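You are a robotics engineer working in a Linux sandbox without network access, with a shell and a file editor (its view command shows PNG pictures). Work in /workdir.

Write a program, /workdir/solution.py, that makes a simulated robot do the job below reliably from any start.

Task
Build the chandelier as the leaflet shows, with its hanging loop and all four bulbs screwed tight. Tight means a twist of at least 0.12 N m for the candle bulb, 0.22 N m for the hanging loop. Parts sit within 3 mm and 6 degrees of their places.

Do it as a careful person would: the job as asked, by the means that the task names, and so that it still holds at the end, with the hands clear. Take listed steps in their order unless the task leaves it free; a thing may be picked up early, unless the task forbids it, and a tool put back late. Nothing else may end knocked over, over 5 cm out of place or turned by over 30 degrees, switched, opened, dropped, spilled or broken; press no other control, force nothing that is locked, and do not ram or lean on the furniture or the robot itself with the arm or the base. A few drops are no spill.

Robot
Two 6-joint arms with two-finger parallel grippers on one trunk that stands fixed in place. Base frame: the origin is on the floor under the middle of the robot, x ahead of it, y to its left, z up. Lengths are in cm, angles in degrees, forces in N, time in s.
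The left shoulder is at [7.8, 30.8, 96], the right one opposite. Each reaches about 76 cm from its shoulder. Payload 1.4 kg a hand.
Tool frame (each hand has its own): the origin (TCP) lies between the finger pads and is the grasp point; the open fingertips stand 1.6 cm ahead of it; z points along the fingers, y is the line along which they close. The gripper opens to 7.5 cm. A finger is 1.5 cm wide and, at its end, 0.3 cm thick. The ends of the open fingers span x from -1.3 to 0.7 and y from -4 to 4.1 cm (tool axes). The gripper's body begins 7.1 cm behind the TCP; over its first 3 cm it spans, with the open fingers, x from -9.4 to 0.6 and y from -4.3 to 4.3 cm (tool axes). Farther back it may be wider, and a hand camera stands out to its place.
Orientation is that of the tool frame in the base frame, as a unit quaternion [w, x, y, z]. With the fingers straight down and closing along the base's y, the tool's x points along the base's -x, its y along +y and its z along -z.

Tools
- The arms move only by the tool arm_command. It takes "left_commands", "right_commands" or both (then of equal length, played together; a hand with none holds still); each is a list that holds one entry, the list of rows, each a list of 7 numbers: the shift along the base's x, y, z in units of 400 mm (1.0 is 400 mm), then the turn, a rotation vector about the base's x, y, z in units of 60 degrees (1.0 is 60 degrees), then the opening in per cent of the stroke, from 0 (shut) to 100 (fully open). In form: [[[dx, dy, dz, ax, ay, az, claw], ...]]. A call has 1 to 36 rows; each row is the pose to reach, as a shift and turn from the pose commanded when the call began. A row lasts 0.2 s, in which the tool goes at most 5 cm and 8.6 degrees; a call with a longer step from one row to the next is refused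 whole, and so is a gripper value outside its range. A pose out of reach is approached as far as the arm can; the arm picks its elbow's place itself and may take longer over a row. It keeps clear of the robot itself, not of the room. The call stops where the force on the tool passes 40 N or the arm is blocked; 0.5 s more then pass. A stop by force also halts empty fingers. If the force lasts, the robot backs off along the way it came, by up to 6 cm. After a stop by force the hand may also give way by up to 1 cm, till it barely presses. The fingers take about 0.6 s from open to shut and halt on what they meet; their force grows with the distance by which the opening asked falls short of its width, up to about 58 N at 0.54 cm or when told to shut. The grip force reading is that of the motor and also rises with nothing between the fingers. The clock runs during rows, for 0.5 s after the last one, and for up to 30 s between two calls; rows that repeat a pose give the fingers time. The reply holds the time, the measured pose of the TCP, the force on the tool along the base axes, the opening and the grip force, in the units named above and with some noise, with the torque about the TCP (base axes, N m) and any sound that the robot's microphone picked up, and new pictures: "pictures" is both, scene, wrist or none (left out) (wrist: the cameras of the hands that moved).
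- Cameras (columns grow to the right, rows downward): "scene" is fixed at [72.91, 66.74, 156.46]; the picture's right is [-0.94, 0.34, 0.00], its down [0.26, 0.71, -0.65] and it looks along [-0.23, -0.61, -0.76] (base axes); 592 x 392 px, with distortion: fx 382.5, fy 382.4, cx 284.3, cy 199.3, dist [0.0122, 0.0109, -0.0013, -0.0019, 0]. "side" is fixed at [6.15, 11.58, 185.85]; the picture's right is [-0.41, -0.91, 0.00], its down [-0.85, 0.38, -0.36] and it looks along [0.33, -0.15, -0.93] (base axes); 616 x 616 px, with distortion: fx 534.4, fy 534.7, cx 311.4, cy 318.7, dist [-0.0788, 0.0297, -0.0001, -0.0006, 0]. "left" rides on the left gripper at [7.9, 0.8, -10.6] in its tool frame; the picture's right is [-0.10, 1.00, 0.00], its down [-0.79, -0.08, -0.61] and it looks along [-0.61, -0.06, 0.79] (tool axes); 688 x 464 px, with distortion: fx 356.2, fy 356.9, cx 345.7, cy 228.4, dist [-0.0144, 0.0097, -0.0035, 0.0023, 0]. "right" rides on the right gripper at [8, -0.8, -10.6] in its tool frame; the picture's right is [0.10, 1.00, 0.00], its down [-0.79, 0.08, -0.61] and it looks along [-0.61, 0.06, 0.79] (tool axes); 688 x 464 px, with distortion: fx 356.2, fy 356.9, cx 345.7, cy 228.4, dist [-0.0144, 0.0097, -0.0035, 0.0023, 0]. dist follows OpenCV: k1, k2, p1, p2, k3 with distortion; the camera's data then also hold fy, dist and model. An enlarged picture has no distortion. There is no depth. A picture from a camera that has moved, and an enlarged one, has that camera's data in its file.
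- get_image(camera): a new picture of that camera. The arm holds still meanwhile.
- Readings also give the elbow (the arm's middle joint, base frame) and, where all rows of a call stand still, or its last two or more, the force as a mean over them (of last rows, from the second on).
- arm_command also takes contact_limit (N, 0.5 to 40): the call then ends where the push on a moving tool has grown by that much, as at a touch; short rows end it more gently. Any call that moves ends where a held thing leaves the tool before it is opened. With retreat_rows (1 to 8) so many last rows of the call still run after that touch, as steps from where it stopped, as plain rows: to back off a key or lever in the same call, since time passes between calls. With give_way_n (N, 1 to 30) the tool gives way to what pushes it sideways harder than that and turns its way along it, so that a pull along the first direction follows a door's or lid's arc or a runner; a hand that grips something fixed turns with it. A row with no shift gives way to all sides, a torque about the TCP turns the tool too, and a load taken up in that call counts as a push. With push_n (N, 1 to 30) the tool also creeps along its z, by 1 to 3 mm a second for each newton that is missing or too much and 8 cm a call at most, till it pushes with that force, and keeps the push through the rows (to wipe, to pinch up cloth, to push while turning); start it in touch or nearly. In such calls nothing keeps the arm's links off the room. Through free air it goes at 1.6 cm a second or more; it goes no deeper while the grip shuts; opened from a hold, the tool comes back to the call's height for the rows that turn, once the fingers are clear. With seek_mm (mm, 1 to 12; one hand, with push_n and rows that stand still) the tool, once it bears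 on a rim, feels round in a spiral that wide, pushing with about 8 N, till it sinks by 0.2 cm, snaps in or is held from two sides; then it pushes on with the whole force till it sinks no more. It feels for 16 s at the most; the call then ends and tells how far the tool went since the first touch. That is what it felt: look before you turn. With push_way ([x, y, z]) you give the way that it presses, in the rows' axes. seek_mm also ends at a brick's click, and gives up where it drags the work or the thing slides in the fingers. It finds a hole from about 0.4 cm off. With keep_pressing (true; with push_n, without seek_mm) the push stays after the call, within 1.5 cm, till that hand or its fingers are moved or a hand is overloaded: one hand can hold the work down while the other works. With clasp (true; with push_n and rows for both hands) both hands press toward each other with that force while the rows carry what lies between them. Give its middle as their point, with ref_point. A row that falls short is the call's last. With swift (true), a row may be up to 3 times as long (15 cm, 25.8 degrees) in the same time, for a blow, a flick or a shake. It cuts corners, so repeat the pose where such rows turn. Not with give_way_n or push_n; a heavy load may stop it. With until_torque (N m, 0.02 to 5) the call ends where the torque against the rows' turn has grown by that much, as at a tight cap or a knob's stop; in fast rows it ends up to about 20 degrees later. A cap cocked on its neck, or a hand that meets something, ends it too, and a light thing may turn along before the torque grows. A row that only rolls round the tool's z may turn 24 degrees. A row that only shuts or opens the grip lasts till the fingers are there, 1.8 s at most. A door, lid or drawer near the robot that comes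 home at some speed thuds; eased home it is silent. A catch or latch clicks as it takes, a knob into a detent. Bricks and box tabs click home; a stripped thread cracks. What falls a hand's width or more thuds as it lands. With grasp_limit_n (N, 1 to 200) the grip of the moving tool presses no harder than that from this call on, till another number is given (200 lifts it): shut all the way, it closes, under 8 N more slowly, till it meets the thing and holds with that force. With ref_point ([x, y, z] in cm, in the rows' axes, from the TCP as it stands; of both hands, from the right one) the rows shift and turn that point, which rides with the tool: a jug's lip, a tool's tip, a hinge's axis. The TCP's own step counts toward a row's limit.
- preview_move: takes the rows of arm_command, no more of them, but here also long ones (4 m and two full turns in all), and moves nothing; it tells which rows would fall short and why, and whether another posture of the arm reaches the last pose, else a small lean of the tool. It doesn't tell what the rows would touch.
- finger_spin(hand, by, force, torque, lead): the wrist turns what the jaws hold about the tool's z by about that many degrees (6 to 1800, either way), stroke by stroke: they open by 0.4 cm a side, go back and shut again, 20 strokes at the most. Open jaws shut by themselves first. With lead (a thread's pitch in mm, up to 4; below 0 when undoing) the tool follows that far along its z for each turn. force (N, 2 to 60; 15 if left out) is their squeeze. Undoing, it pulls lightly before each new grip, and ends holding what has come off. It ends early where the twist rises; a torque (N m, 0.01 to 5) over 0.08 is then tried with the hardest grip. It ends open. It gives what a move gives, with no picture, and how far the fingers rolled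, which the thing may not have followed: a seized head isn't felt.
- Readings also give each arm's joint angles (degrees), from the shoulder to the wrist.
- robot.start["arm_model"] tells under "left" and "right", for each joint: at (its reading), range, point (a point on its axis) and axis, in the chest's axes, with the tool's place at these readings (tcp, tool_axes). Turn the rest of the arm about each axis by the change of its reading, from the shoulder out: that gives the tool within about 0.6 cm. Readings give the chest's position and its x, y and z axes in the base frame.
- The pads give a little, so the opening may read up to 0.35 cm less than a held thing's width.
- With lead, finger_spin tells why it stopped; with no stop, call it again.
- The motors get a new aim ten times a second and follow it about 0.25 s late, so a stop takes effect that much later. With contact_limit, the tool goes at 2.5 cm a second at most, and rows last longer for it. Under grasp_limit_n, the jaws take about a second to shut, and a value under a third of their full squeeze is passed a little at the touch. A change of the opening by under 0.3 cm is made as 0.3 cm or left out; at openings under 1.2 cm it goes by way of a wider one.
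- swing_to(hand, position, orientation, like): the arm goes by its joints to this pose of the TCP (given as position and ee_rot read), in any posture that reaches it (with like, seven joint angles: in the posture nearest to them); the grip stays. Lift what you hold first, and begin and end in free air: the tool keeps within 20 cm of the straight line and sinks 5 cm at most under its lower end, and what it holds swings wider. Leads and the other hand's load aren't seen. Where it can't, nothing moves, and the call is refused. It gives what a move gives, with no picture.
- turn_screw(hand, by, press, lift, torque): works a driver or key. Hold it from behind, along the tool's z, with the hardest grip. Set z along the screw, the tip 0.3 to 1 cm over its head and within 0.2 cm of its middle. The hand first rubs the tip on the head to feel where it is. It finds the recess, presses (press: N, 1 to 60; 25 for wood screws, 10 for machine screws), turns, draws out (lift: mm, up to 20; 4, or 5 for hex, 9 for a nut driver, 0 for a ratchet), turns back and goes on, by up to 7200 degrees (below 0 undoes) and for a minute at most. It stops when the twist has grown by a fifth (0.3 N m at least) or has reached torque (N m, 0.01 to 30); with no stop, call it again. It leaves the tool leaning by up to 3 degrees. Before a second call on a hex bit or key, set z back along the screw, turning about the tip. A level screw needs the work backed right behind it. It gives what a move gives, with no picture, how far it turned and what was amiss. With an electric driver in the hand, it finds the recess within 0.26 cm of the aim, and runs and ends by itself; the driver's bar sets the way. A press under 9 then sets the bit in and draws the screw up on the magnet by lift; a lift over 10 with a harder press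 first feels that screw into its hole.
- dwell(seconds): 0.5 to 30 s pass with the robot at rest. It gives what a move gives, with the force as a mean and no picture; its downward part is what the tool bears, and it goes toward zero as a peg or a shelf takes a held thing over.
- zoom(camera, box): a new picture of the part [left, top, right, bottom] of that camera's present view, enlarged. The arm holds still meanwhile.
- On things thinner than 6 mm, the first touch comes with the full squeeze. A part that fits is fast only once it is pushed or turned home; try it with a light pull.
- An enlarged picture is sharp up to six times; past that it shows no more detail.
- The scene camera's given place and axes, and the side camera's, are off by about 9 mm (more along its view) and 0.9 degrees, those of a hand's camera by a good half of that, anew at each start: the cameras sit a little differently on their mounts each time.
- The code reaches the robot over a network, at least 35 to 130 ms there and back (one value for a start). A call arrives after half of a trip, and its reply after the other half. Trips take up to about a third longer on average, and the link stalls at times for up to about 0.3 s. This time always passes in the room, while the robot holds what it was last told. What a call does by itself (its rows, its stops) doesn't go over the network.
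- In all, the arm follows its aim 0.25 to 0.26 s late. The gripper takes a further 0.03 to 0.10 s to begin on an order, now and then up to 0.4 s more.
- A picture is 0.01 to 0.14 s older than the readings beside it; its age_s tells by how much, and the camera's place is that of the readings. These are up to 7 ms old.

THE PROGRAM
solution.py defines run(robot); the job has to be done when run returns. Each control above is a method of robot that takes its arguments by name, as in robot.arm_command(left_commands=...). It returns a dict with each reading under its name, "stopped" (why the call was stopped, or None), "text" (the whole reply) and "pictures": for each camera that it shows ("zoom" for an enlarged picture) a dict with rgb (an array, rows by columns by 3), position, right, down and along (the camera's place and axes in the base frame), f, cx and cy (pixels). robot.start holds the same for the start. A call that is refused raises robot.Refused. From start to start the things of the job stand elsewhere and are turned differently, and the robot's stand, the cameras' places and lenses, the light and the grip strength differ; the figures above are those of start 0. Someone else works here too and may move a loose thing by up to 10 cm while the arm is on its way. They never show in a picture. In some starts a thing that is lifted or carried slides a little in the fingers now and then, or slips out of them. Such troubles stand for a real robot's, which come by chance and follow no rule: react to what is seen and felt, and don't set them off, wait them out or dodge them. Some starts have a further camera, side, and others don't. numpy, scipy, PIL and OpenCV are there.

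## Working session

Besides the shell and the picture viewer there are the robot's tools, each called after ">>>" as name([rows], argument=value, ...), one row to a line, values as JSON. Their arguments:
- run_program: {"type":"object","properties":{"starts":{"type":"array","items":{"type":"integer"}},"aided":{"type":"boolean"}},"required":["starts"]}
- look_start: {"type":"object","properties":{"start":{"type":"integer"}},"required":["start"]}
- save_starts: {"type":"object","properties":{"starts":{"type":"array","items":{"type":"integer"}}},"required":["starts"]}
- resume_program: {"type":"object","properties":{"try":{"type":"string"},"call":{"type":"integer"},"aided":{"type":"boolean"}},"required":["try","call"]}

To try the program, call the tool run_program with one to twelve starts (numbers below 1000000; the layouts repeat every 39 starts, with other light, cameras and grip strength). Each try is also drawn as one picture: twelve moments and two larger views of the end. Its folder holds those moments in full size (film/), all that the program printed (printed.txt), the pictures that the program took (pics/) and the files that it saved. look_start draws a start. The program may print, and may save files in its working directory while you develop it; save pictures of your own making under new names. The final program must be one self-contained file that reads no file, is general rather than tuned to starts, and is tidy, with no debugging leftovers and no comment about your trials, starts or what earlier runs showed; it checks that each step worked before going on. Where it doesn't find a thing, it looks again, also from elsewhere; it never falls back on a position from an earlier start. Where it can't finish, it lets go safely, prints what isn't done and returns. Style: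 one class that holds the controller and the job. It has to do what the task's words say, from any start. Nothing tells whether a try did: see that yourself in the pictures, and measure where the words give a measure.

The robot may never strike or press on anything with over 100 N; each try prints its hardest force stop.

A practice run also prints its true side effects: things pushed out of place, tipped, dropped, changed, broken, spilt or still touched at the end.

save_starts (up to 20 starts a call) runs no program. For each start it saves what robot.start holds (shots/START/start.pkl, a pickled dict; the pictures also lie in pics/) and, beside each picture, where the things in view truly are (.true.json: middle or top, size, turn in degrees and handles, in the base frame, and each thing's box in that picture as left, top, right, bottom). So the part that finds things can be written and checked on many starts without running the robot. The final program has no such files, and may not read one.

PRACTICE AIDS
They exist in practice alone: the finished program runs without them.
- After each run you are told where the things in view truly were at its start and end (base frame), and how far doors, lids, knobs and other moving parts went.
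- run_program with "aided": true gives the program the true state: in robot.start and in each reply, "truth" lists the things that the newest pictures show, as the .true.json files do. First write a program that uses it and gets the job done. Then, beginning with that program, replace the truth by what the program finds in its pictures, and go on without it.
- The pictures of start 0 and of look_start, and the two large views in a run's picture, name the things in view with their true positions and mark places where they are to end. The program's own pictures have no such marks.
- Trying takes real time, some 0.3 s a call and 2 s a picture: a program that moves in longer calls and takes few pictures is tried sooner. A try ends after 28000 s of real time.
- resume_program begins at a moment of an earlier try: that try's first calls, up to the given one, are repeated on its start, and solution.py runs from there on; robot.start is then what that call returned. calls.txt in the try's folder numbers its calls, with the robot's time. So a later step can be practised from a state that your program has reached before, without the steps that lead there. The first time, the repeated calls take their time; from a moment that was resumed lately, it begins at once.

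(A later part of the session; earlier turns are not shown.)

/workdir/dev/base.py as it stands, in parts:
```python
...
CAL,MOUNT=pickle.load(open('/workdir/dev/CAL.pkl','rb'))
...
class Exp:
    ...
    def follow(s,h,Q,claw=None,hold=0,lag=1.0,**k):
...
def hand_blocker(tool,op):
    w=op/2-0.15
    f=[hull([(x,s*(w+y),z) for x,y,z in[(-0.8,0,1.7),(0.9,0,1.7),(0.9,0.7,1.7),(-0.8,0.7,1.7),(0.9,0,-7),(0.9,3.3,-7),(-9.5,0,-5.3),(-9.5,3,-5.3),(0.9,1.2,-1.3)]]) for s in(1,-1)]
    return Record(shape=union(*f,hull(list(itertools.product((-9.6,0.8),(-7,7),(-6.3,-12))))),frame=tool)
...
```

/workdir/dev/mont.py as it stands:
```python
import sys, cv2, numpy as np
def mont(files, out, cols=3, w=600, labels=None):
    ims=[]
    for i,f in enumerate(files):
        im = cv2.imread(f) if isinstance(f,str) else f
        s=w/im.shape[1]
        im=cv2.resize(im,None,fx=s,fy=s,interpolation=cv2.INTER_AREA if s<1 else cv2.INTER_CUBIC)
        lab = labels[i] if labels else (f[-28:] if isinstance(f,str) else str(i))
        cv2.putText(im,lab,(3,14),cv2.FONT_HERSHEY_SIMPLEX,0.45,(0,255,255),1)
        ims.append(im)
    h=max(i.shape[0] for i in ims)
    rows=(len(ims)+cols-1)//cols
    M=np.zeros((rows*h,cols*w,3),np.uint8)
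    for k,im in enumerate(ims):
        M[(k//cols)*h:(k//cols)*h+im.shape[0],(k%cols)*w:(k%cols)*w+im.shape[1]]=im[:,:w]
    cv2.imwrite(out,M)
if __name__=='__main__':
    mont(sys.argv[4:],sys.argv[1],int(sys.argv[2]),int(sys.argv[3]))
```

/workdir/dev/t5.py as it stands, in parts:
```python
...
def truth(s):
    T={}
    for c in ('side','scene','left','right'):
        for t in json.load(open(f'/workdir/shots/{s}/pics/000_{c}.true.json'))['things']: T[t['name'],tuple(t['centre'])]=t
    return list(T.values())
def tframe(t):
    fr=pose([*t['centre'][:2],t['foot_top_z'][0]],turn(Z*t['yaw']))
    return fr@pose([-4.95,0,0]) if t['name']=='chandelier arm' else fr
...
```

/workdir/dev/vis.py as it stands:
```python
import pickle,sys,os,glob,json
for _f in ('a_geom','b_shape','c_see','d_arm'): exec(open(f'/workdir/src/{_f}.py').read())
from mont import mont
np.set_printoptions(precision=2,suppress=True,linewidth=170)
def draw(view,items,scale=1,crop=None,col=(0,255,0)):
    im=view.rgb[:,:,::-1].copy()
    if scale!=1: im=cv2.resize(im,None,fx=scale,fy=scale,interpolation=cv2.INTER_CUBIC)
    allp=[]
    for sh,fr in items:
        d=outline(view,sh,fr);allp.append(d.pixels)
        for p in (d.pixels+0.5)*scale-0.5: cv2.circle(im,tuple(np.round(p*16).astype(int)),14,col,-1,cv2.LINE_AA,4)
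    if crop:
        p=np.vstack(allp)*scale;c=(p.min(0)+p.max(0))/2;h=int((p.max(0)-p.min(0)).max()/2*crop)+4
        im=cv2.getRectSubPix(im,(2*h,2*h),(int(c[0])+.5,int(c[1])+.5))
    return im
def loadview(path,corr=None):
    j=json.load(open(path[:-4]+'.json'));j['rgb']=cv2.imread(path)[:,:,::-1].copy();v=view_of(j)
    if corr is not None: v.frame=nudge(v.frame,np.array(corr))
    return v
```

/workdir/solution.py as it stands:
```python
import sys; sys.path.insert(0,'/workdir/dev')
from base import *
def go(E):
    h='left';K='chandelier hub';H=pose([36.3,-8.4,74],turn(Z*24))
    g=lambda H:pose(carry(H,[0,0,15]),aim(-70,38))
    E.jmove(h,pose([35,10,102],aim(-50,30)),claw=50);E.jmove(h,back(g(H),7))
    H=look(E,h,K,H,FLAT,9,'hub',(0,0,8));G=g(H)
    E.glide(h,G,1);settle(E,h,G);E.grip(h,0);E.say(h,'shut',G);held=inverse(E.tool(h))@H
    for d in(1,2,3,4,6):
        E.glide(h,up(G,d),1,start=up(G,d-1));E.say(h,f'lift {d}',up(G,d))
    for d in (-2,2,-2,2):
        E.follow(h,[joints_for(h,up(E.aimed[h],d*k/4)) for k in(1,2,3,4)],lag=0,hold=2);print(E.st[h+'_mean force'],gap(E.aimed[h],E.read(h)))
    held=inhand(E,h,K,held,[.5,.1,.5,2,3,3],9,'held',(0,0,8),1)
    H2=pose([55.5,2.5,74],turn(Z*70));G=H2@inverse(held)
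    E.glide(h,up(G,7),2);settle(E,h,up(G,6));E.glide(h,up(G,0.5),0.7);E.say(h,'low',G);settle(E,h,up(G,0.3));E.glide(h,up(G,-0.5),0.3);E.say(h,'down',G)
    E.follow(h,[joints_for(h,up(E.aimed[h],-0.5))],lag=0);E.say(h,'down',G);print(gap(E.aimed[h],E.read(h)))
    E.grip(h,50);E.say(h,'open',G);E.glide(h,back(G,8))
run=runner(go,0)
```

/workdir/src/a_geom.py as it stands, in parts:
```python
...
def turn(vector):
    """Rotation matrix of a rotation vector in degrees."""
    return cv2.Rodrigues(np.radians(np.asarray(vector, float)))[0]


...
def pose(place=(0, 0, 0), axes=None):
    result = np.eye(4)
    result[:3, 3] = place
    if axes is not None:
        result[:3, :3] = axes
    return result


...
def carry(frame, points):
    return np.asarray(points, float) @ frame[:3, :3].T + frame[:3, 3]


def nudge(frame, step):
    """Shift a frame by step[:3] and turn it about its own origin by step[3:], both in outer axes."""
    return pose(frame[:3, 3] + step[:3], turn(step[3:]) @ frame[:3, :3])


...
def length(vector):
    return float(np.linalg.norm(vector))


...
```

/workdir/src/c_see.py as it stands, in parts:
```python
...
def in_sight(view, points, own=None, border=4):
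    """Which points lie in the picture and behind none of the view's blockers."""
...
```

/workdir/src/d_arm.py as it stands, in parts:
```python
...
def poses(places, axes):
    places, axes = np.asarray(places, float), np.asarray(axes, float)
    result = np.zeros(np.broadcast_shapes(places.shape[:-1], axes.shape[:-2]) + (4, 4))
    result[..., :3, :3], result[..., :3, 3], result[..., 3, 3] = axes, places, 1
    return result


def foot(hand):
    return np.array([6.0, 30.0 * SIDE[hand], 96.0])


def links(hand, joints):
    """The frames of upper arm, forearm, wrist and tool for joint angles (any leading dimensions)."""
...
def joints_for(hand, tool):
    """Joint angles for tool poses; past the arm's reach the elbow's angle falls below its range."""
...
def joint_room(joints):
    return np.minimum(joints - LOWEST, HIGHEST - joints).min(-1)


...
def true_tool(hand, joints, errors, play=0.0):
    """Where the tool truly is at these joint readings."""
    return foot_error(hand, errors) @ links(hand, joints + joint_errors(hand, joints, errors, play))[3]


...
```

View /workdir/start0/pics/000_scene.png

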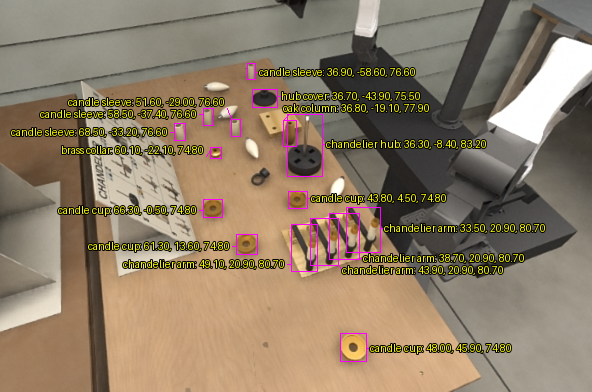

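View /workdir/runs/019_start0/film.png

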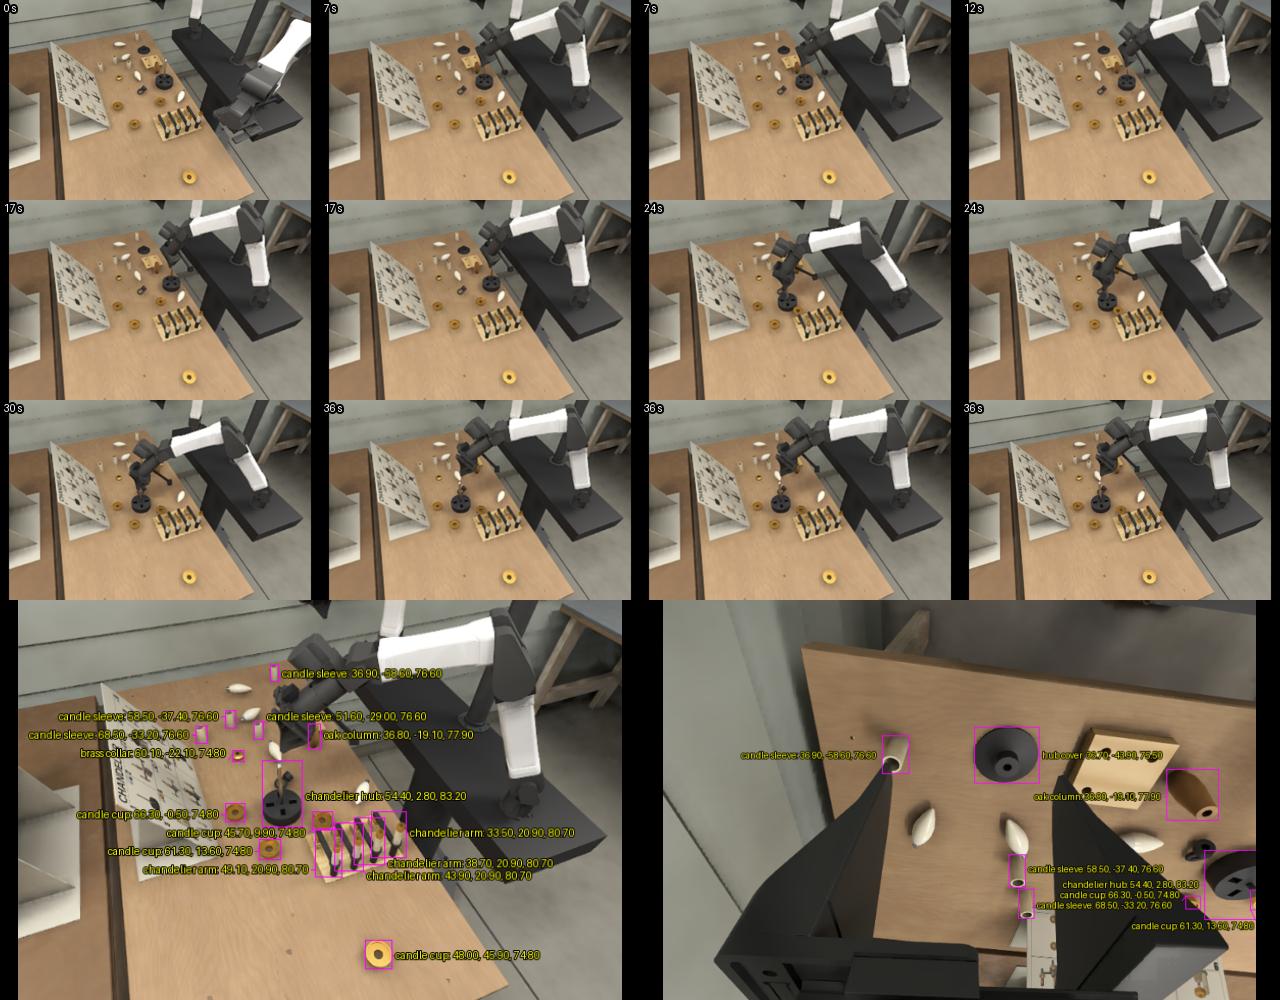

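```bash
cd /workdir; cat runs/019_start0/printed.txt; ls pics | head -40; python -c "
import cv2;print(cv2.imread('dev/m2.png').shape)"; python - <<'E'
import json
print(json.dumps(json.load(open('/workdir/shots/0/pics/000_side.true.json')))[:2500])
E
```

```text
  look hub [-0.2  -0.22  0.   -0.    0.02 -1.48] 0.44 100
   settle 2 [ 0.07 -0.07  0.04 -0.04 -0.09  0.36]
8 shut t 10.1 p [ 0.24 -0.01 -0.01 -0.01 -0.43  0.9 ] F [0.0, 0.9, 1.5] op 0.95 58.2 
9 lift 1 t 10.9 p [ 0.09  0.11 -0.88  0.5  -0.26  0.11] F [1.3, -0.4, -6.3] op 0.95 58.2 
10 lift 2 t 11.7 p [-0.42  0.67 -1.84  2.32  1.16  0.16] F [0.2, -1.9, -6.9] op 0.95 58.3 
11 lift 3 t 12.4 p [-0.77  1.15 -2.82  3.62  2.31  0.12] F [-3.0, 4.7, -11.1] op 0.95 57.9 
12 lift 4 t 13.2 p [-1.28  1.89 -3.79  5.73  3.87  0.29] F [-3.2, 3.0, -13.4] op 0.95 57.6 
13 lift 6 t 13.9 p [-2.33  3.25 -5.39  9.49  6.86  0.37] F [-6.0, 5.7, -16.7] op 0.95 57.8 
[0.98, -2.44, -5.82] [ 2.02 -2.6   4.71 -8.7  -6.    0.1 ]
[-5.33, 5.34, -16.85] [ 2.22 -2.9   6.31 -9.73 -6.87  0.05]
[1.15, -2.6, -6.29] [ 2.02 -2.64  4.72 -8.84 -6.08 -0.06]
[-4.37, 4.16, -16.51] [ 2.23 -2.95  6.42 -9.89 -6.9   0.03]
  inhand held [-1.08  0.4   0.08  0.16  0.55  0.12] 0.17 89
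   settle 2 [-1.23  1.18 -4.49  3.82  6.26  0.27]
23 low t 28.8 p [-0.77  0.82  0.85  1.57  1.59  0.44] F [-0.3, 2.0, -3.5] op 0.96 58.1  stops so far: 1
   settle 2 [ 0.18  0.1   0.45 -0.19 -0.79  0.15]
27 down t 32.7 p [ 0.21  0.13  0.77 -0.3  -1.14  0.24] F [4.4, -1.9, 3.1] op 0.96 58.3  stops so far: 1
28 down t 33.4 p [ 0.19  0.16  0.71 -0.34 -1.35  0.25] F [-4.6, 2.8, 1.1] op 0.96 57.8  stops so far: 1
[-0.51 -0.3  -2.52  0.5   2.13 -0.36]
29 open t 34.4 p [ 1.64 -0.81  1.83 -2.86 -5.52  0.33] F [1.1, -0.6, -1.1] op 3.76 0.1  stops so far: 1
(1135, 1936, 3)
{"time_s": 0.0, "things": [{"name": "chandelier hub", "centre": [36.3, -8.4, 83.2], "size": [10.3, 10.3, 18.4], "yaw": 24.0, "tilt": 0, "foot_top_z": [74.0, 92.4], "box": [316, 319, 364, 373]}, {"name": "chandelier arm", "centre": [33.5, 20.9, 80.7], "size": [11.9, 2.7, 12.2], "yaw": 90.0, "tilt": 0, "foot_top_z": [74.6, 86.8], "box": [179, 397, 244, 429]}, {"name": "candle cup", "centre": [61.3, 13.6, 74.8], "size": [5.4, 5.1, 1.7], "yaw": -15.0, "tilt": 0, "foot_top_z": [74.0, 75.7], "box": [193, 279, 217, 302]}, {"name": "candle sleeve", "centre": [68.5, -33.2, 76.6], "size": [2.6, 2.4, 5.2], "yaw": -89.0, "tilt": 0, "foot_top_z": [74.0, 79.2], "box": [370, 180, 383, 202]}, {"name": "chandelier arm", "centre": [38.7, 20.9, 80.7], "size": [11.9, 2.7, 12.2], "yaw": 90.0, "tilt": 0, "foot_top_z": [74.6, 86.8], "box": [170, 374, 235, 406]}, {"name": "candle cup", "centre": [48.0, 45.9, 74.8], "size": [5.4, 5.1, 1.7], "yaw": 95.0, "tilt": 0, "foot_top_z": [74.0, 75.7], "box": [72, 387, 96, 407]}, {"name": "candle sleeve", "centre": [51.6, -29.0, 76.6], "size": [2.6, 2.4, 5.2], "yaw": -50.0, "tilt": 0, "foot_top_z": [74.0, 79.2], "box": [387, 244, 401, 265]}, {"name": "chandelier arm", "centre": [43.9, 20.9, 80.7],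 "size": [11.9, 2.7, 12.2], "yaw": 90.0, "tilt": 0, "foot_top_z": [74.6, 86.8], "box": [162, 352, 226, 384]}, {"name": "candle cup", "centre": [66.3, -0.5, 74.8], "size": [5.4, 5.1, 1.7], "yaw": 49.0, "tilt": 0, "foot_top_z": [74.0, 75.7], "box": [243, 239, 266, 261]}, {"name": "candle sleeve", "centre": [36.9, -58.6, 76.6], "size": [2.6, 2.4, 5.2], "yaw": -65.0, "tilt": 0, "foot_top_z": [74.0, 79.2], "box": [527, 251, 546, 271]}, {"name": "chandelier arm", "centre": [49.1, 20.9, 80.7], "size": [11.9, 2.7, 12.2], "yaw": 90.0, "tilt": 0, "foot_top_z": [74.6, 86.8], "box": [153, 331, 218, 362]}, {"name": "candle cup", "centre": [43.8, 4.5, 74.8], "size": [5.4, 5.1, 1.7], "yaw": -42.0, "tilt": 0, "foot_top_z": [74.0, 75.7], "box": [259, 330, 284, 354]}, {"name": "candle sleeve", "centre": [58.5, -37.4, 76.6], "size": [2.6, 2.4, 5.2], "yaw": 82.0, "tilt": 0, "foot_top_z": [74.0, 79.2], "box": [405, 207, 419, 229]}, {"name": "hub cover", "centre": [36.7, -43.9, 75.5], "size": [9.0, 8.5, 3.0], "yaw": -35.0, "tilt": 0, "foot_top_z": [74.0, 77.0], "box": [460, 271, 498, 307]}, {"name": "oak column", "centre": [36.8, -19.1, 77.9], "size": [3.8, 3.6, 7.8], "yaw": 99.0, "tilt": 0, "foot_top_z": [74.0, 81.8], "box": [375, 313, 394, 335]}, {"name": "brass collar
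```

View /workdir/dev/m2.png

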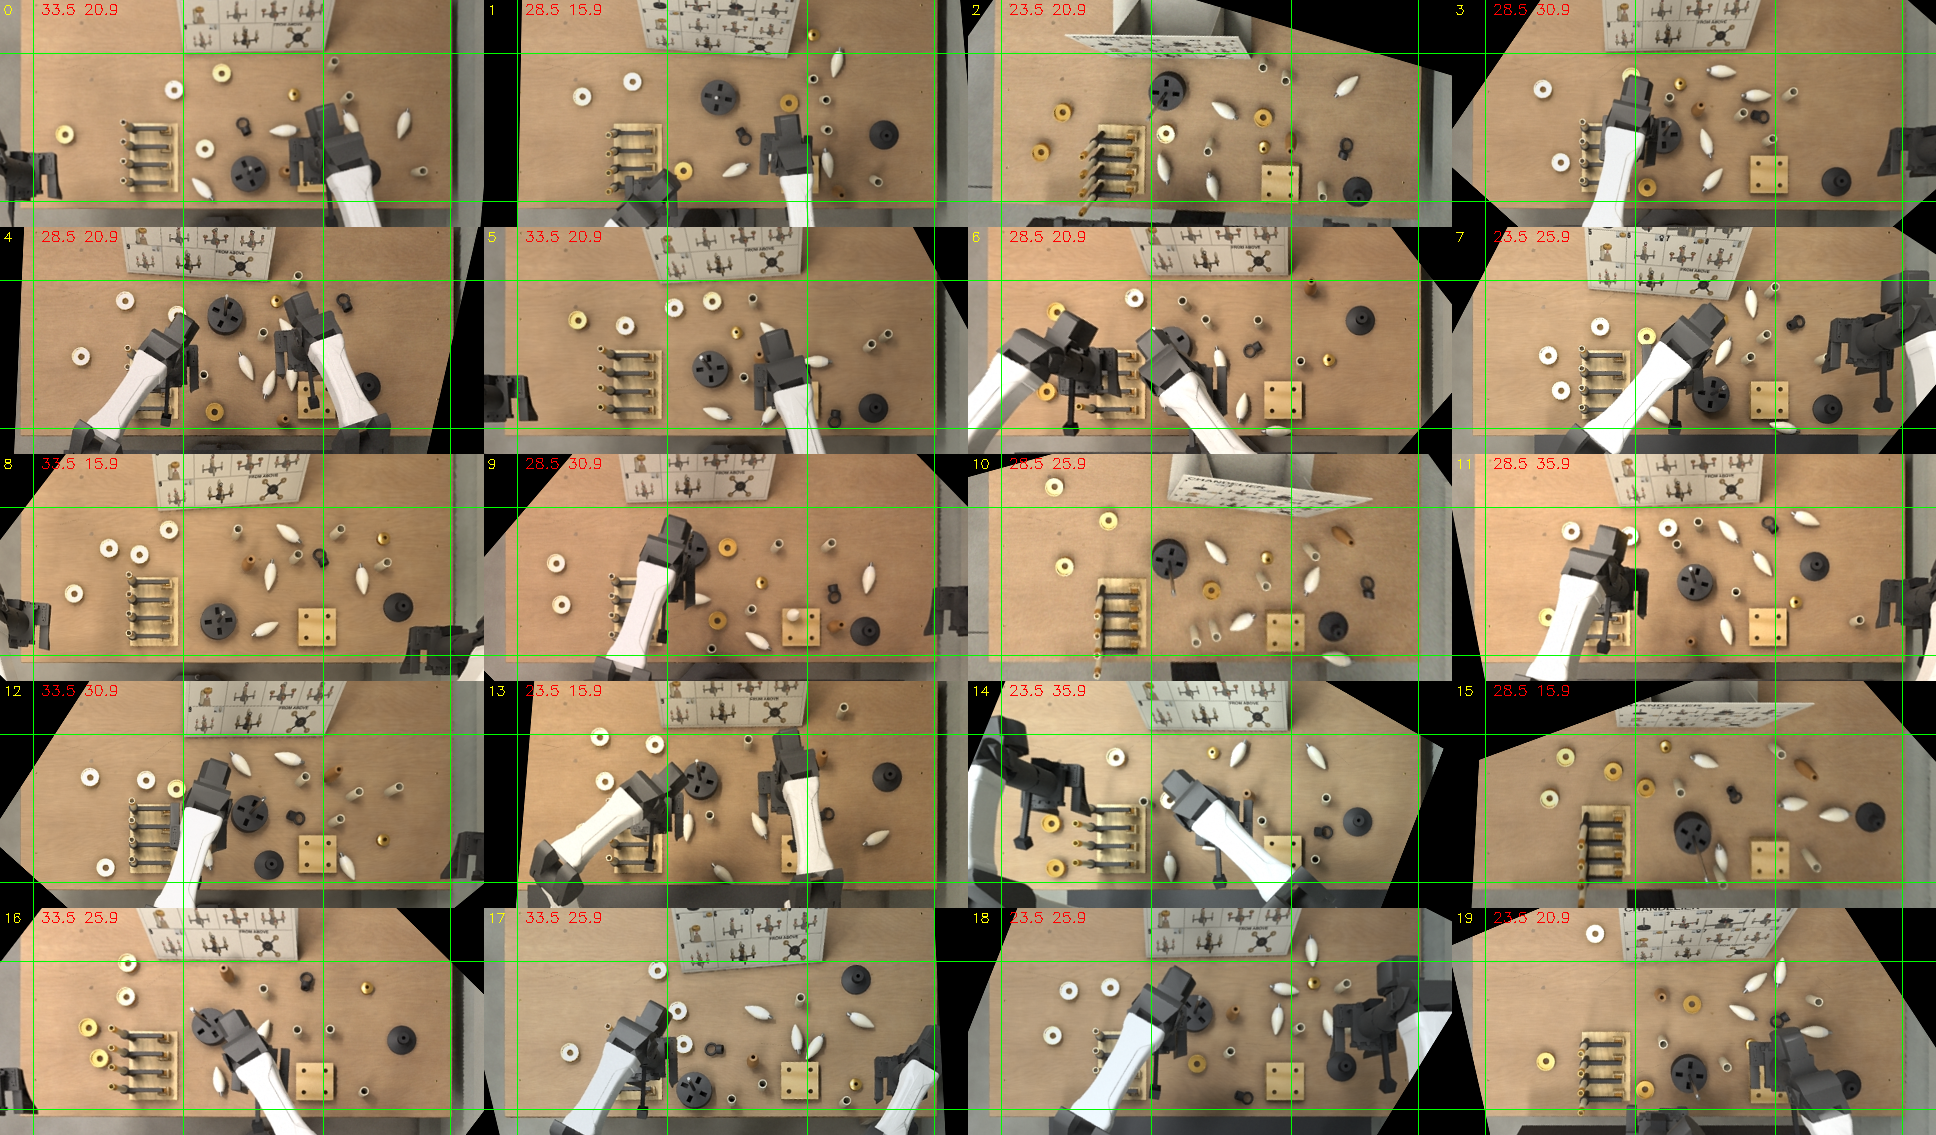

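```bash
cd /workdir/dev; cat > t6.py <<'E'
from t5 import *
for s in range(20):
    T=truth(s);arms=np.array([t['centre'] for t in T if t['name']=='chandelier arm']);x0,y0=arms[:,0].min(),arms[0,1]
    H=[t for t in T if t['name']=='chandelier hub']
    if not H: H=[t for t in truth(s+39) if t['name']=='chandelier hub']
    if not H: print(s,'no hub');continue
    H=H[0];c=np.array(H['centre'][:2]);f=tframe(H)
    tubes=[carry(f,turn(Z*90*k)@[12.6,0,0])[:2] for k in range(4)]
    d=lambda p:[round(length(p-foot(h)[:2])) for h in SIDE]
    print(s,x0,y0,c,H['yaw'],d(c),[min(d(t)) for t in tubes],'rel',(c-[x0,y0]).round(), 'tubes rel',[tuple((t-[x0,y0]).round().astype(int).tolist()) for t in tubes])
E
python t6.py; ls ../runs/002_start0/pics | head -30; ls ../runs/004_start0 ../runs/006_start0
```

```text
0 33.5 20.9 [36.3 -8.4] 24.0 [49, 37] [50, 37, 25, 37] rel [  3. -29.] tubes rel [(14, -24), (-2, -18), (-9, -34), (8, -41)]
1 28.5 15.9 [54.4 -9.4] -101.0 [62, 53] [47, 63, 58, 43] rel [ 26. -25.] tubes rel [(23, -38), (38, -28), (28, -13), (14, -23)]
2 23.5 20.9 [53.1  5.6] 177.0 [53, 59] [42, 52, 65, 49] rel [ 30. -15.] tubes rel [(17, -15), (29, -28), (42, -16), (30, -3)]
3 28.5 30.9 [42.7 12.9] -88.0 [40, 56] [48, 52, 37, 30] rel [ 14. -18.] tubes rel [(15, -31), (27, -18), (14, -5), (2, -18)]
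4 28.5 20.9 [56.2 -1.4] -27.0 [59, 58] [66, 59, 47, 48] rel [ 28. -22.] tubes rel [(39, -28), (33, -11), (16, -17), (22, -34)]
5 33.5 20.9 [45.5 -2.3] 6.0 [51, 48] [60, 43, 38, 44] rel [ 12. -23.] tubes rel [(25, -22), (11, -11), (-1, -25), (13, -36)]
6 28.5 20.9 [47.5  3.7] 33.0 [49, 53] [56, 38, 41, 54] rel [ 19. -17.] tubes rel [(30, -10), (12, -7), (8, -24), (26, -28)]
7 23.5 25.9 [28.1 -6.1] 81.0 [42, 33] [34, 28, 23, 41] rel [  5. -32.] tubes rel [(7, -20), (-8, -30), (3, -44), (17, -34)]
8 33.5 15.9 [38.  -4.2] 6.0 [47, 41] [52, 38, 31, 36] rel [  4. -20.] tubes rel [(17, -19), (3, -8), (-8, -21), (6, -33)]
9 28.5 30.9 [54.4 14.4] 172.0 [51, 66] [38, 54, 63, 50] rel [ 26. -16.] tubes rel [(13, -15), (24, -29), (38, -18), (28, -4)]
10 28.5 25.9 [53.2 10.8] 167.0 [51, 62] [39, 53, 63, 51] rel [ 25. -15.] tubes rel [(12, -12), (22, -27), (37, -18), (28, -3)]
11 28.5 35.9 [44.6  8. ] -15.0 [44, 54] [57, 43, 32, 44] rel [ 16. -28.] tubes rel [(28, -31), (19, -16), (4, -25), (13, -40)]
12 33.5 30.9 [48.2  1.7] -24.0 [51, 53] [60, 50, 38, 42] rel [ 15. -29.] tubes rel [(26, -34), (20, -18), (3, -24), (10, -41)]
13 23.5 15.9 [48. -4.] -17.0 [54, 49] [58, 51, 42, 41] rel [ 24. -20.] tubes rel [(37, -24), (28, -8), (12, -16), (21, -32)]
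14 23.5 35.9 [41.3  8.9] -100.0 [41, 53] [42, 53, 38, 30] rel [ 18. -27.] tubes rel [(16, -39), (30, -29), (20, -15), (5, -25)]
15 28.5 15.9 [ 39.6 -10.6] -120.0 [53, 39] [29, 46, 50, 34] rel [ 11. -26.] tubes rel [(5, -37), (22, -33), (17, -16), (0, -20)]
16 33.5 25.9 [52.4  7.1] 125.0 [52, 59] [41, 47, 60, 59] rel [ 19. -19.] tubes rel [(12, -8), (9, -26), (26, -29), (29, -12)]
17 33.5 25.9 [33.5  7.7] -25.0 [35, 47] [48, 35, 23, 34] rel [  0. -18.] tubes rel [(11, -24), (5, -7), (-11, -13), (-5, -30)]
18 23.5 25.9 [46.4  3.3] -47.0 [48, 52] [55, 53, 36, 40] rel [ 23. -23.] tubes rel [(31, -32), (32, -14), (14, -13), (14, -31)]
19 23.5 20.9 [29.8 -4.7] 85.0 [42, 35] [33, 29, 26, 44] rel [  6. -26.] tubes rel [(7, -13), (-6, -25), (5, -38), (19, -27)]
000_left.json
000_left.png
000_right.json
000_right.png
000_scene.json
000_scene.png
000_side.json
000_side.png
001_zoom.json
001_zoom.png
002_zoom.json
002_zoom.png
003_zoom.json
003_zoom.png
004_zoom.json
004_zoom.png
005_zoom.json
005_zoom.png
006_zoom.json
006_zoom.png
007_zoom.json
007_zoom.png
008_zoom.json
008_zoom.png
009_zoom.json
009_zoom.png
010_zoom.json
010_zoom.png
011_zoom.json
011_zoom.png
../runs/004_start0:
calls.txt
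film
film.png
log.pkl
pics
printed.txt
solution.py

../runs/006_start0:
calls.txt
film
film.png
pics
printed.txt
solution.py
```

```bash
cd /workdir; python dev/mont.py dev/m1.png 4 400 runs/002_start0/pics/0{01,02,03,04,05,06,07,08,09,10,11}_zoom.png; ls runs/004_start0/pics | head -60
```

```text
000_left.json
000_left.png
000_right.json
000_right.png
000_scene.json
000_scene.png
000_side.json
000_side.png
090_zoom.json
090_zoom.png
091_right.json
091_right.png
095_zoom.json
095_zoom.png
096_right.json
096_right.png
099_zoom.json
099_zoom.png
100_right.json
100_right.png
```

View /workdir/dev/m1.png

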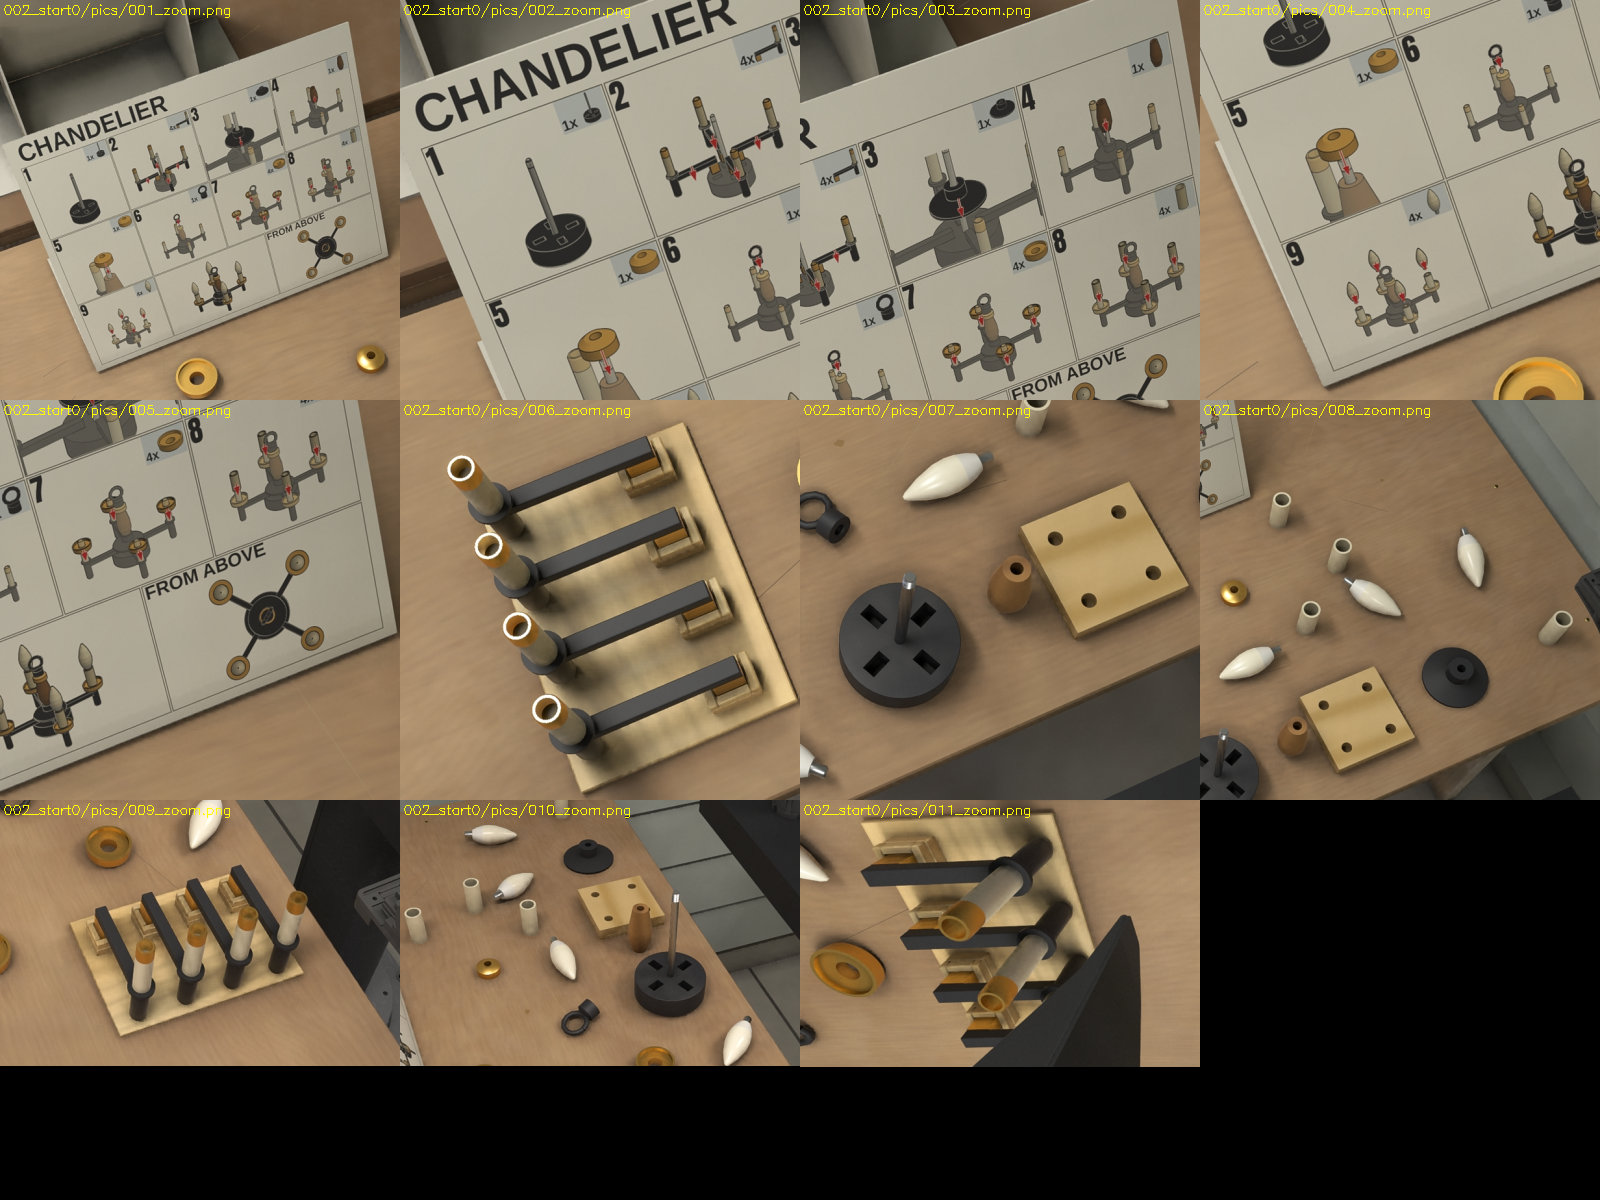

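```bash
cd /workdir
cat > dev/sd1.py <<'E'
from base import *
def hand_balls(opening):
    rows=[(1.3,0.2,-0.45,0.45,2),(0.6,0.27,-1.15,0.45,3),(-0.3,0.35,-1.85,0.35,3),(-1.4,0.45,-2.8,0.25,3),(-2.8,0.75,-3.8,0,3),(-4.5,1.1,-5.6,-0.4,3),(-5.8,1.35,-8.2,-0.7,4)]
    b=[(x,s*(opening/2+r),z,r) for z,r,a,c,n in rows for x in np.linspace(a,c,n) for s in(1,-1)]
    b+=[(x,y,-8.3,1.5) for x in(-8,-5.7,-3.2,-0.9) for y in(-3,-1,1,3)]+[(-4.45,0,-11.5,3.1),(-4.45,0,-15.5,3.1),(-8.3,0,-10.2,1.6),(1,0,-12.5,.9),(3,0,-12.5,.9),(5,0,-12.5,.9),(8.3,0,-12,2.5)]
    return np.array(b)
HB=hand_balls(0)
def balls(h,q):
    u,f,w,t=links(h,q)
    c=lambda F,b:np.einsum('nij,bj->nbi',F[:,:3,:3],b[:,:3])+F[:,None,:3,3]
    WB=np.array([(3,0,-7.41,3.3),(7,0,-7.41,3.3),(0,0,0,4)]);FB=np.array([(x,0,6,4.2) for x in(0,6,12,18)])
    return np.concatenate([c(t,HB),c(w,WB),c(f,FB)],1),np.r_[HB[:,3],WB[:,3],FB[:,3]]
rng=np.random.default_rng(0);h='right'
N=60000
yaw=rng.uniform(-180,180,N);T=poses(np.c_[rng.uniform(18,58,N),rng.uniform(-55,10,N),rng.uniform(96.5,104,N)],aim(yaw,rng.uniform(-55,45,N),rng.uniform(-45,45,N)))
Q=joints_for(h,T).round();ok=joint_room(Q)>8;Q=Q[ok];B,r=balls(h,Q)
ok=((B[...,2]-r).min(1)>96.5)&((B[...,0]+r).max(1)<60)&((B[...,1]-r).min(1)>-60)&((B[...,1]+r).max(1)<15)&(Q[:,0]<75)&(Q[:,0]>-50);Q=Q[ok];print(len(Q))
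gx,gy=np.meshgrid(np.arange(18,76,4.),np.arange(-68,12,4.));G=np.c_[gx.ravel(),gy.ravel(),gx.ravel()*0+75]
blk=hand_blocker(np.eye(4),0.3);C=[];keep=[]
for q in Q[:5000]:
    t=links(h,q)[3];v=Record(frame=t@MOUNT[h],f=356.2,centre=np.array([345.7,228.4]),size=np.array([688,464]),blockers=[Record(shape=blk.shape,frame=t)])
    s=in_sight(v,G,border=25);d=G-v.frame[:3,3];dist=np.linalg.norm(d,axis=1);c=-d[:,2]/dist
    w=s*np.clip((c-0.6)/0.2,0,1)*np.clip((62-dist)/12,0,1)
    core=(G[:,0]>30)&(G[:,0]<58)&(G[:,1]>-45)
    if (w*core).sum()>28: C.append(w);keep.append(q)
C=np.array(C);Q=np.array(keep);print(len(Q))
def J(Q,cam):
    f=lambda x:true_tool(h,Q,x,1.)@(nudge(MOUNT[h],x[15:]) if cam else np.eye(4))
    T0=f(ERROR_MEAN);out=[]
    for e in np.eye(21):
        T=f(ERROR_MEAN+1e-3*e);dR=T[:,:3,:3]@T0[:,:3,:3].transpose(0,2,1)
        out.append(np.c_[T[:,:3,3]-T0[:,:3,3],np.degrees(np.c_[dR[:,2,1],dR[:,0,2],dR[:,1,0]])]/1e-3)
    return np.stack(out,-1)
Jc=J(Q,True)/np.array([.06,.06,.06,.1,.1,.1])[:,None];I=np.einsum('nki,nkj->nij',Jc,Jc)
T=poses(np.c_[rng.uniform(25,65,4000),rng.uniform(-55,10,4000),rng.uniform(75,95,4000)],aim(rng.uniform(-180,180,4000),rng.uniform(-60,70,4000)));W=joints_for(h,T);W=W[joint_room(W)>4]
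Jw=J(W,False)*np.array([1,1,1,.15,.15,.15])[:,None];M=np.einsum('nki,nkj->ij',Jw,Jw)/len(W)
def cost(Ib,Cb):
    return np.sqrt(np.einsum('...ij,ij->...',np.linalg.inv(Ib),M))*10+6*np.exp(-Cb).mean(-1)
n=10;sel=list(rng.choice(len(Q),n));I0=np.diag(ERROR_SPREAD**-2)
for it in range(5):
    for k in range(n):
        o=sel[:k]+sel[k+1:];c=cost(I0+I[o].sum(0)+I,C[o].sum(0)+C);sel[k]=c.argmin()
    print(c.min(),np.sqrt((np.linalg.inv(I0+I[sel].sum(0))*M).sum()))
print(Q[sel].astype(int).tolist());print(C[sel].sum(0).reshape(gx.shape).round().astype(int));print((links(h,Q[sel])[3]@MOUNT[h])[:,:3,3]);print(links(h,Q[sel])[3][:,:3,3]);print(np.sqrt(np.diag(np.linalg.inv(I0+I[sel].sum(0)))))
print([(C[s]*core).sum().round() for s in sel])
pickle.dump(Q[sel],open('survey.pkl','wb'))
E
cd dev; time python sd1.py; python - <<'E'
import pickle,numpy as np
for s in list(range(20)):
    st=pickle.load(open(f'/workdir/shots/{s}/start.pkl','rb'));print(s,st['left_position'],st['right_position'],np.round(st['pictures']['scene']['position']),st['left_opening'])
E
```

```text
8269
1265
1.8465973795679522 0.12610248234956797
1.832091008313815 0.12697708150394174
1.827967599667075 0.12688342358841673
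1.8274101072442637 0.12881408783792903
1.8274101072442637 0.12881408783792903
[[-32, 9, 106, 58, 47, 106], [9, 13, 99, 52, 51, 105], [-21, 29, 65, 71, 78, 109], [3, 29, 82, 58, 47, 108], [8, -24, 131, 58, 130, -103], [21, 41, 40, 77, 101, 107], [46, -16, 133, 70, 145, -65], [-23, 28, 71, 73, 103, -59], [-7, 27, 87, 72, 37, 104], [-37, -28, 127, 58, 66, 109]]
[[1 1 1 1 1 0 0 1 1 1 2 1 1 1 0]
 [1 1 1 1 2 2 3 2 1 1 3 2 1 1 1]
 [2 2 2 2 2 3 3 3 3 2 3 3 2 1 1]
 [2 2 2 2 2 4 4 4 4 4 4 4 3 2 1]
 [2 2 3 3 4 4 4 4 5 3 5 4 3 2 2]
 [2 3 3 4 4 4 5 5 4 4 4 3 3 2 2]
 [2 3 4 3 3 4 5 5 5 5 4 4 2 2 2]
 [4 3 4 4 4 4 5 5 6 5 5 3 2 2 1]
 [2 3 3 3 3 4 6 6 7 6 4 3 2 1 1]
 [2 2 3 4 5 4 6 6 7 5 4 3 2 1 1]
 [2 2 2 3 4 5 7 7 6 5 5 4 3 3 2]
 [2 2 2 2 3 5 7 6 5 5 4 4 5 3 2]
 [4 5 4 4 4 4 3 3 5 5 4 6 4 4 2]
 [4 5 5 4 4 2 3 3 4 4 5 4 4 4 3]
 [3 4 4 5 3 3 3 3 4 4 4 4 4 4 4]
 [3 4 4 4 4 3 2 3 3 3 3 3 3 3 3]
 [2 3 3 4 4 4 4 2 3 3 3 3 3 3 2]
 [2 2 3 3 3 3 3 3 3 3 3 3 3 3 2]
 [2 2 3 3 3 3 3 3 3 3 3 3 3 2 2]
 [1 2 2 2 3 3 3 3 3 3 3 3 2 1 1]]
[[ 41.64 -37.02 113.96]
 [ 39.96 -11.25 114.53]
 [ 53.23 -34.29 113.79]
 [ 48.81 -14.88 112.95]
 [ 28.59 -39.9  115.38]
 [ 49.86  -1.72 112.3 ]
 [ 24.45 -27.49 114.76]
 [ 33.86 -54.93 109.93]
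 [ 48.07 -22.95 113.52]
 [ 30.73 -31.93 115.3 ]]
[[ 42.57 -35.84 100.75]
 [ 42.23 -10.33 101.45]
 [ 52.52 -39.8  101.71]
 [ 49.53 -13.3   99.77]
 [ 29.63 -40.78 102.16]
 [ 55.1  -10.13 103.42]
 [ 28.39 -29.71 102.25]
 [ 40.34 -52.63  98.55]
 [ 46.05 -18.96 101.  ]
 [ 31.71 -36.15 102.72]]
[0.06 0.12 0.44 0.24 0.06 0.35 0.05 0.04 0.11 0.06 0.08 0.01 0.08 0.15 0.02 0.04 0.08 0.05 0.05 0.04 0.34]
[np.float64(47.0), np.float64(30.0), np.float64(32.0), np.float64(34.0), np.float64(29.0), np.float64(34.0), np.float64(38.0), np.float64(30.0), np.float64(35.0), np.float64(31.0)]
0 [28.77, 42.59, 97.1] [23.23, -49.49, 101.04] [ 73.  67. 156.] 7.5
1 [26.54, 6.09, 100.26] [28.74, -27.17, 97.31] [ 82. -64. 166.] 7.5
2 [25.6, 9.71, 100.81] [26.83, -45.17, 97.0] [ 74. -48. 172.] 7.49
3 [30.11, 25.83, 97.25] [29.6, -41.3, 97.09] [ 94.  53. 156.] 7.5
4 [26.34, 7.38, 101.62] [33.36, -20.98, 97.3] [ 13.  73. 142.] 7.51
5 [29.8, 40.36, 96.99] [30.29, -25.17, 97.26] [ 20.  45. 171.] 7.5
6 [30.16, 14.03, 97.31] [24.96, -10.89, 102.94] [111.   8. 163.] 7.49
7 [27.88, 43.78, 97.13] [30.56, -29.97, 97.32] [ 61.  51. 164.] 7.5
8 [29.04, 42.55, 97.17] [22.83, -49.69, 100.27] [ 96. -56. 164.] 7.49
9 [28.58, 17.21, 102.76] [31.67, -10.23, 97.23] [ -3. 116. 156.] 7.49
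10 [26.56, 6.07, 97.34] [36.13, -24.17, 97.28] [111. -33. 164.] 7.51
11 [29.39, 26.24, 97.27] [26.53, -6.59, 97.29] [ 93.  67. 194.] 7.5
12 [32.79, 22.14, 99.41] [27.71, -44.06, 96.99] [113. -37. 143.] 7.5
13 [26.98, 4.86, 97.32] [30.23, -25.51, 102.43] [113. -58. 140.] 7.49
14 [33.14, 27.73, 97.26] [27.06, -2.46, 97.35] [ 95.  56. 149.] 7.5
15 [27.23, 3.42, 99.44] [29.75, -31.36, 101.79] [104.   9. 162.] 7.51
16 [26.02, 46.82, 97.2] [31.17, -11.66, 97.31] [ 13.  47. 174.] 7.49
17 [29.99, 14.69, 102.6] [26.9, -45.07, 97.04] [115. -15. 163.] 7.5
18 [30.34, 13.79, 100.78] [30.68, -30.05, 100.71] [ 97. -49. 142.] 7.5
19 [26.41, 7.25, 102.21] [36.86, -19.8, 97.15] [ 13.  73. 139.] 7.5
real	0m2.995s
user	0m2.849s
sys	0m0.137s
```

```bash
cd /workdir; cat > dev/e13.py <<'E'
import sys,os; sys.path.insert(0,'/workdir/dev')
from base import *
SURVEY=np.array([(-7,27,87,72,37,104),(3,29,82,58,47,108),(9,13,99,52,51,105),(21,41,40,77,101,107),(-21,29,65,71,78,109),(-32,9,106,58,47,106),(-37,-28,127,58,66,109),(8,-24,131,58,130,-103),(46,-16,133,70,145,-65),(-23,28,71,73,103,-59)],float)
PARK=np.array([-45,-35,115,75,90,0.])
def run(robot):
    E=Exp(robot,0);E.log=type('L',(list,),{'append':lambda s,x:None})();out=[];lag=[]
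    def go(h,q1,speed=3.5,hold=0):
        q0=joints_for(h,E.aimed[h]);T=links(h,q0+(q1-q0)*np.linspace(0,1,21)[:,None])[3];g=np.array([gap(b,a) for a,b in zip(T,T[1:])])
        n=int(np.ceil(max(np.linalg.norm(g[:,:3],axis=1).max()*20/speed,np.linalg.norm(g[:,3:],axis=1).max()*20/speed/2,1)))
        r=E.follow(h,q0+(q1-q0)*(np.arange(1,n+1)/n)[:,None],lag=0,hold=hold)
        lag.append(dict(h=h,cmd=q1.copy(),prev=q0,n=n,hold=hold,q=E.q(h),ja=E.st[h+'_joint angles'],F=E.st[h+'_force'],stop=r['stopped']))
        if r['stopped']: print('stop',h,q1,r['stopped'])
    def high(h,q1):
        q0=E.q(h);m=(q0+q1)/2
        while links(h,m)[3][2,3]<104: m[1]-=2;m[2]-=1
        if np.abs(q1-q0).max()>30: go(h,m)
        go(h,q1)
    for h in SIDE: E.claw[h]=0;high(h,PARK)
    rng=np.random.default_rng(int(abs(robot.start['left_position'][1])*100))
    for h in SIDE:
        for q in SURVEY:
            q0=E.q(h);high(h,q);p=robot.get_image(camera=h)['pictures'][h];out.append(dict(h=h,pic=p,q=E.q(h),play=np.sign(lag[-1]['cmd'][0]-lag[-1]['prev'][0]),op=E.st[h+'_opening']))
        for k in range(7):
            while 1:
                far=h=='left' and k%2
                T=pose([rng.uniform(50,66),rng.uniform(42,50),100] if far else [rng.uniform(28,52),SIDE[h]*rng.uniform(5,45),101],aim(rng.uniform(-120,120),rng.uniform(-20,60)));q=joints_for(h,T)
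                if joint_room(q)>9 and carry(T,[8.4,0,-12.2])[2]>99: break
            high(h,q)
            for j in range(5): go(h,q+rng.choice([-1,1],6)*rng.uniform(0.1,1.6,6),speed=rng.choice([0.4,1,3]),hold=rng.choice([0,0,3]))
        high(h,PARK)
    pickle.dump((out,lag),open('survey.pkl','wb'))
E
cp dev/e13.py solution.py; cd dev; python -c "
from base import *
for h in SIDE:
  L=links(h,np.array([-45,-35,115,75,90,0.]));print([l[:3,3] for l in L])"
```

```text
[array([ 7.41, 31.41, 96.  ]), array([ -3.29,  20.71, 117.63]), array([ 13.03,  37.03, 127.79]), array([ 17.39,  41.39, 104.15])]
[array([  7.41, -31.41,  96.  ]), array([ -3.29, -20.71, 117.63]), array([ 13.03, -37.03, 127.79]), array([ 17.39, -41.39, 104.15])]
```

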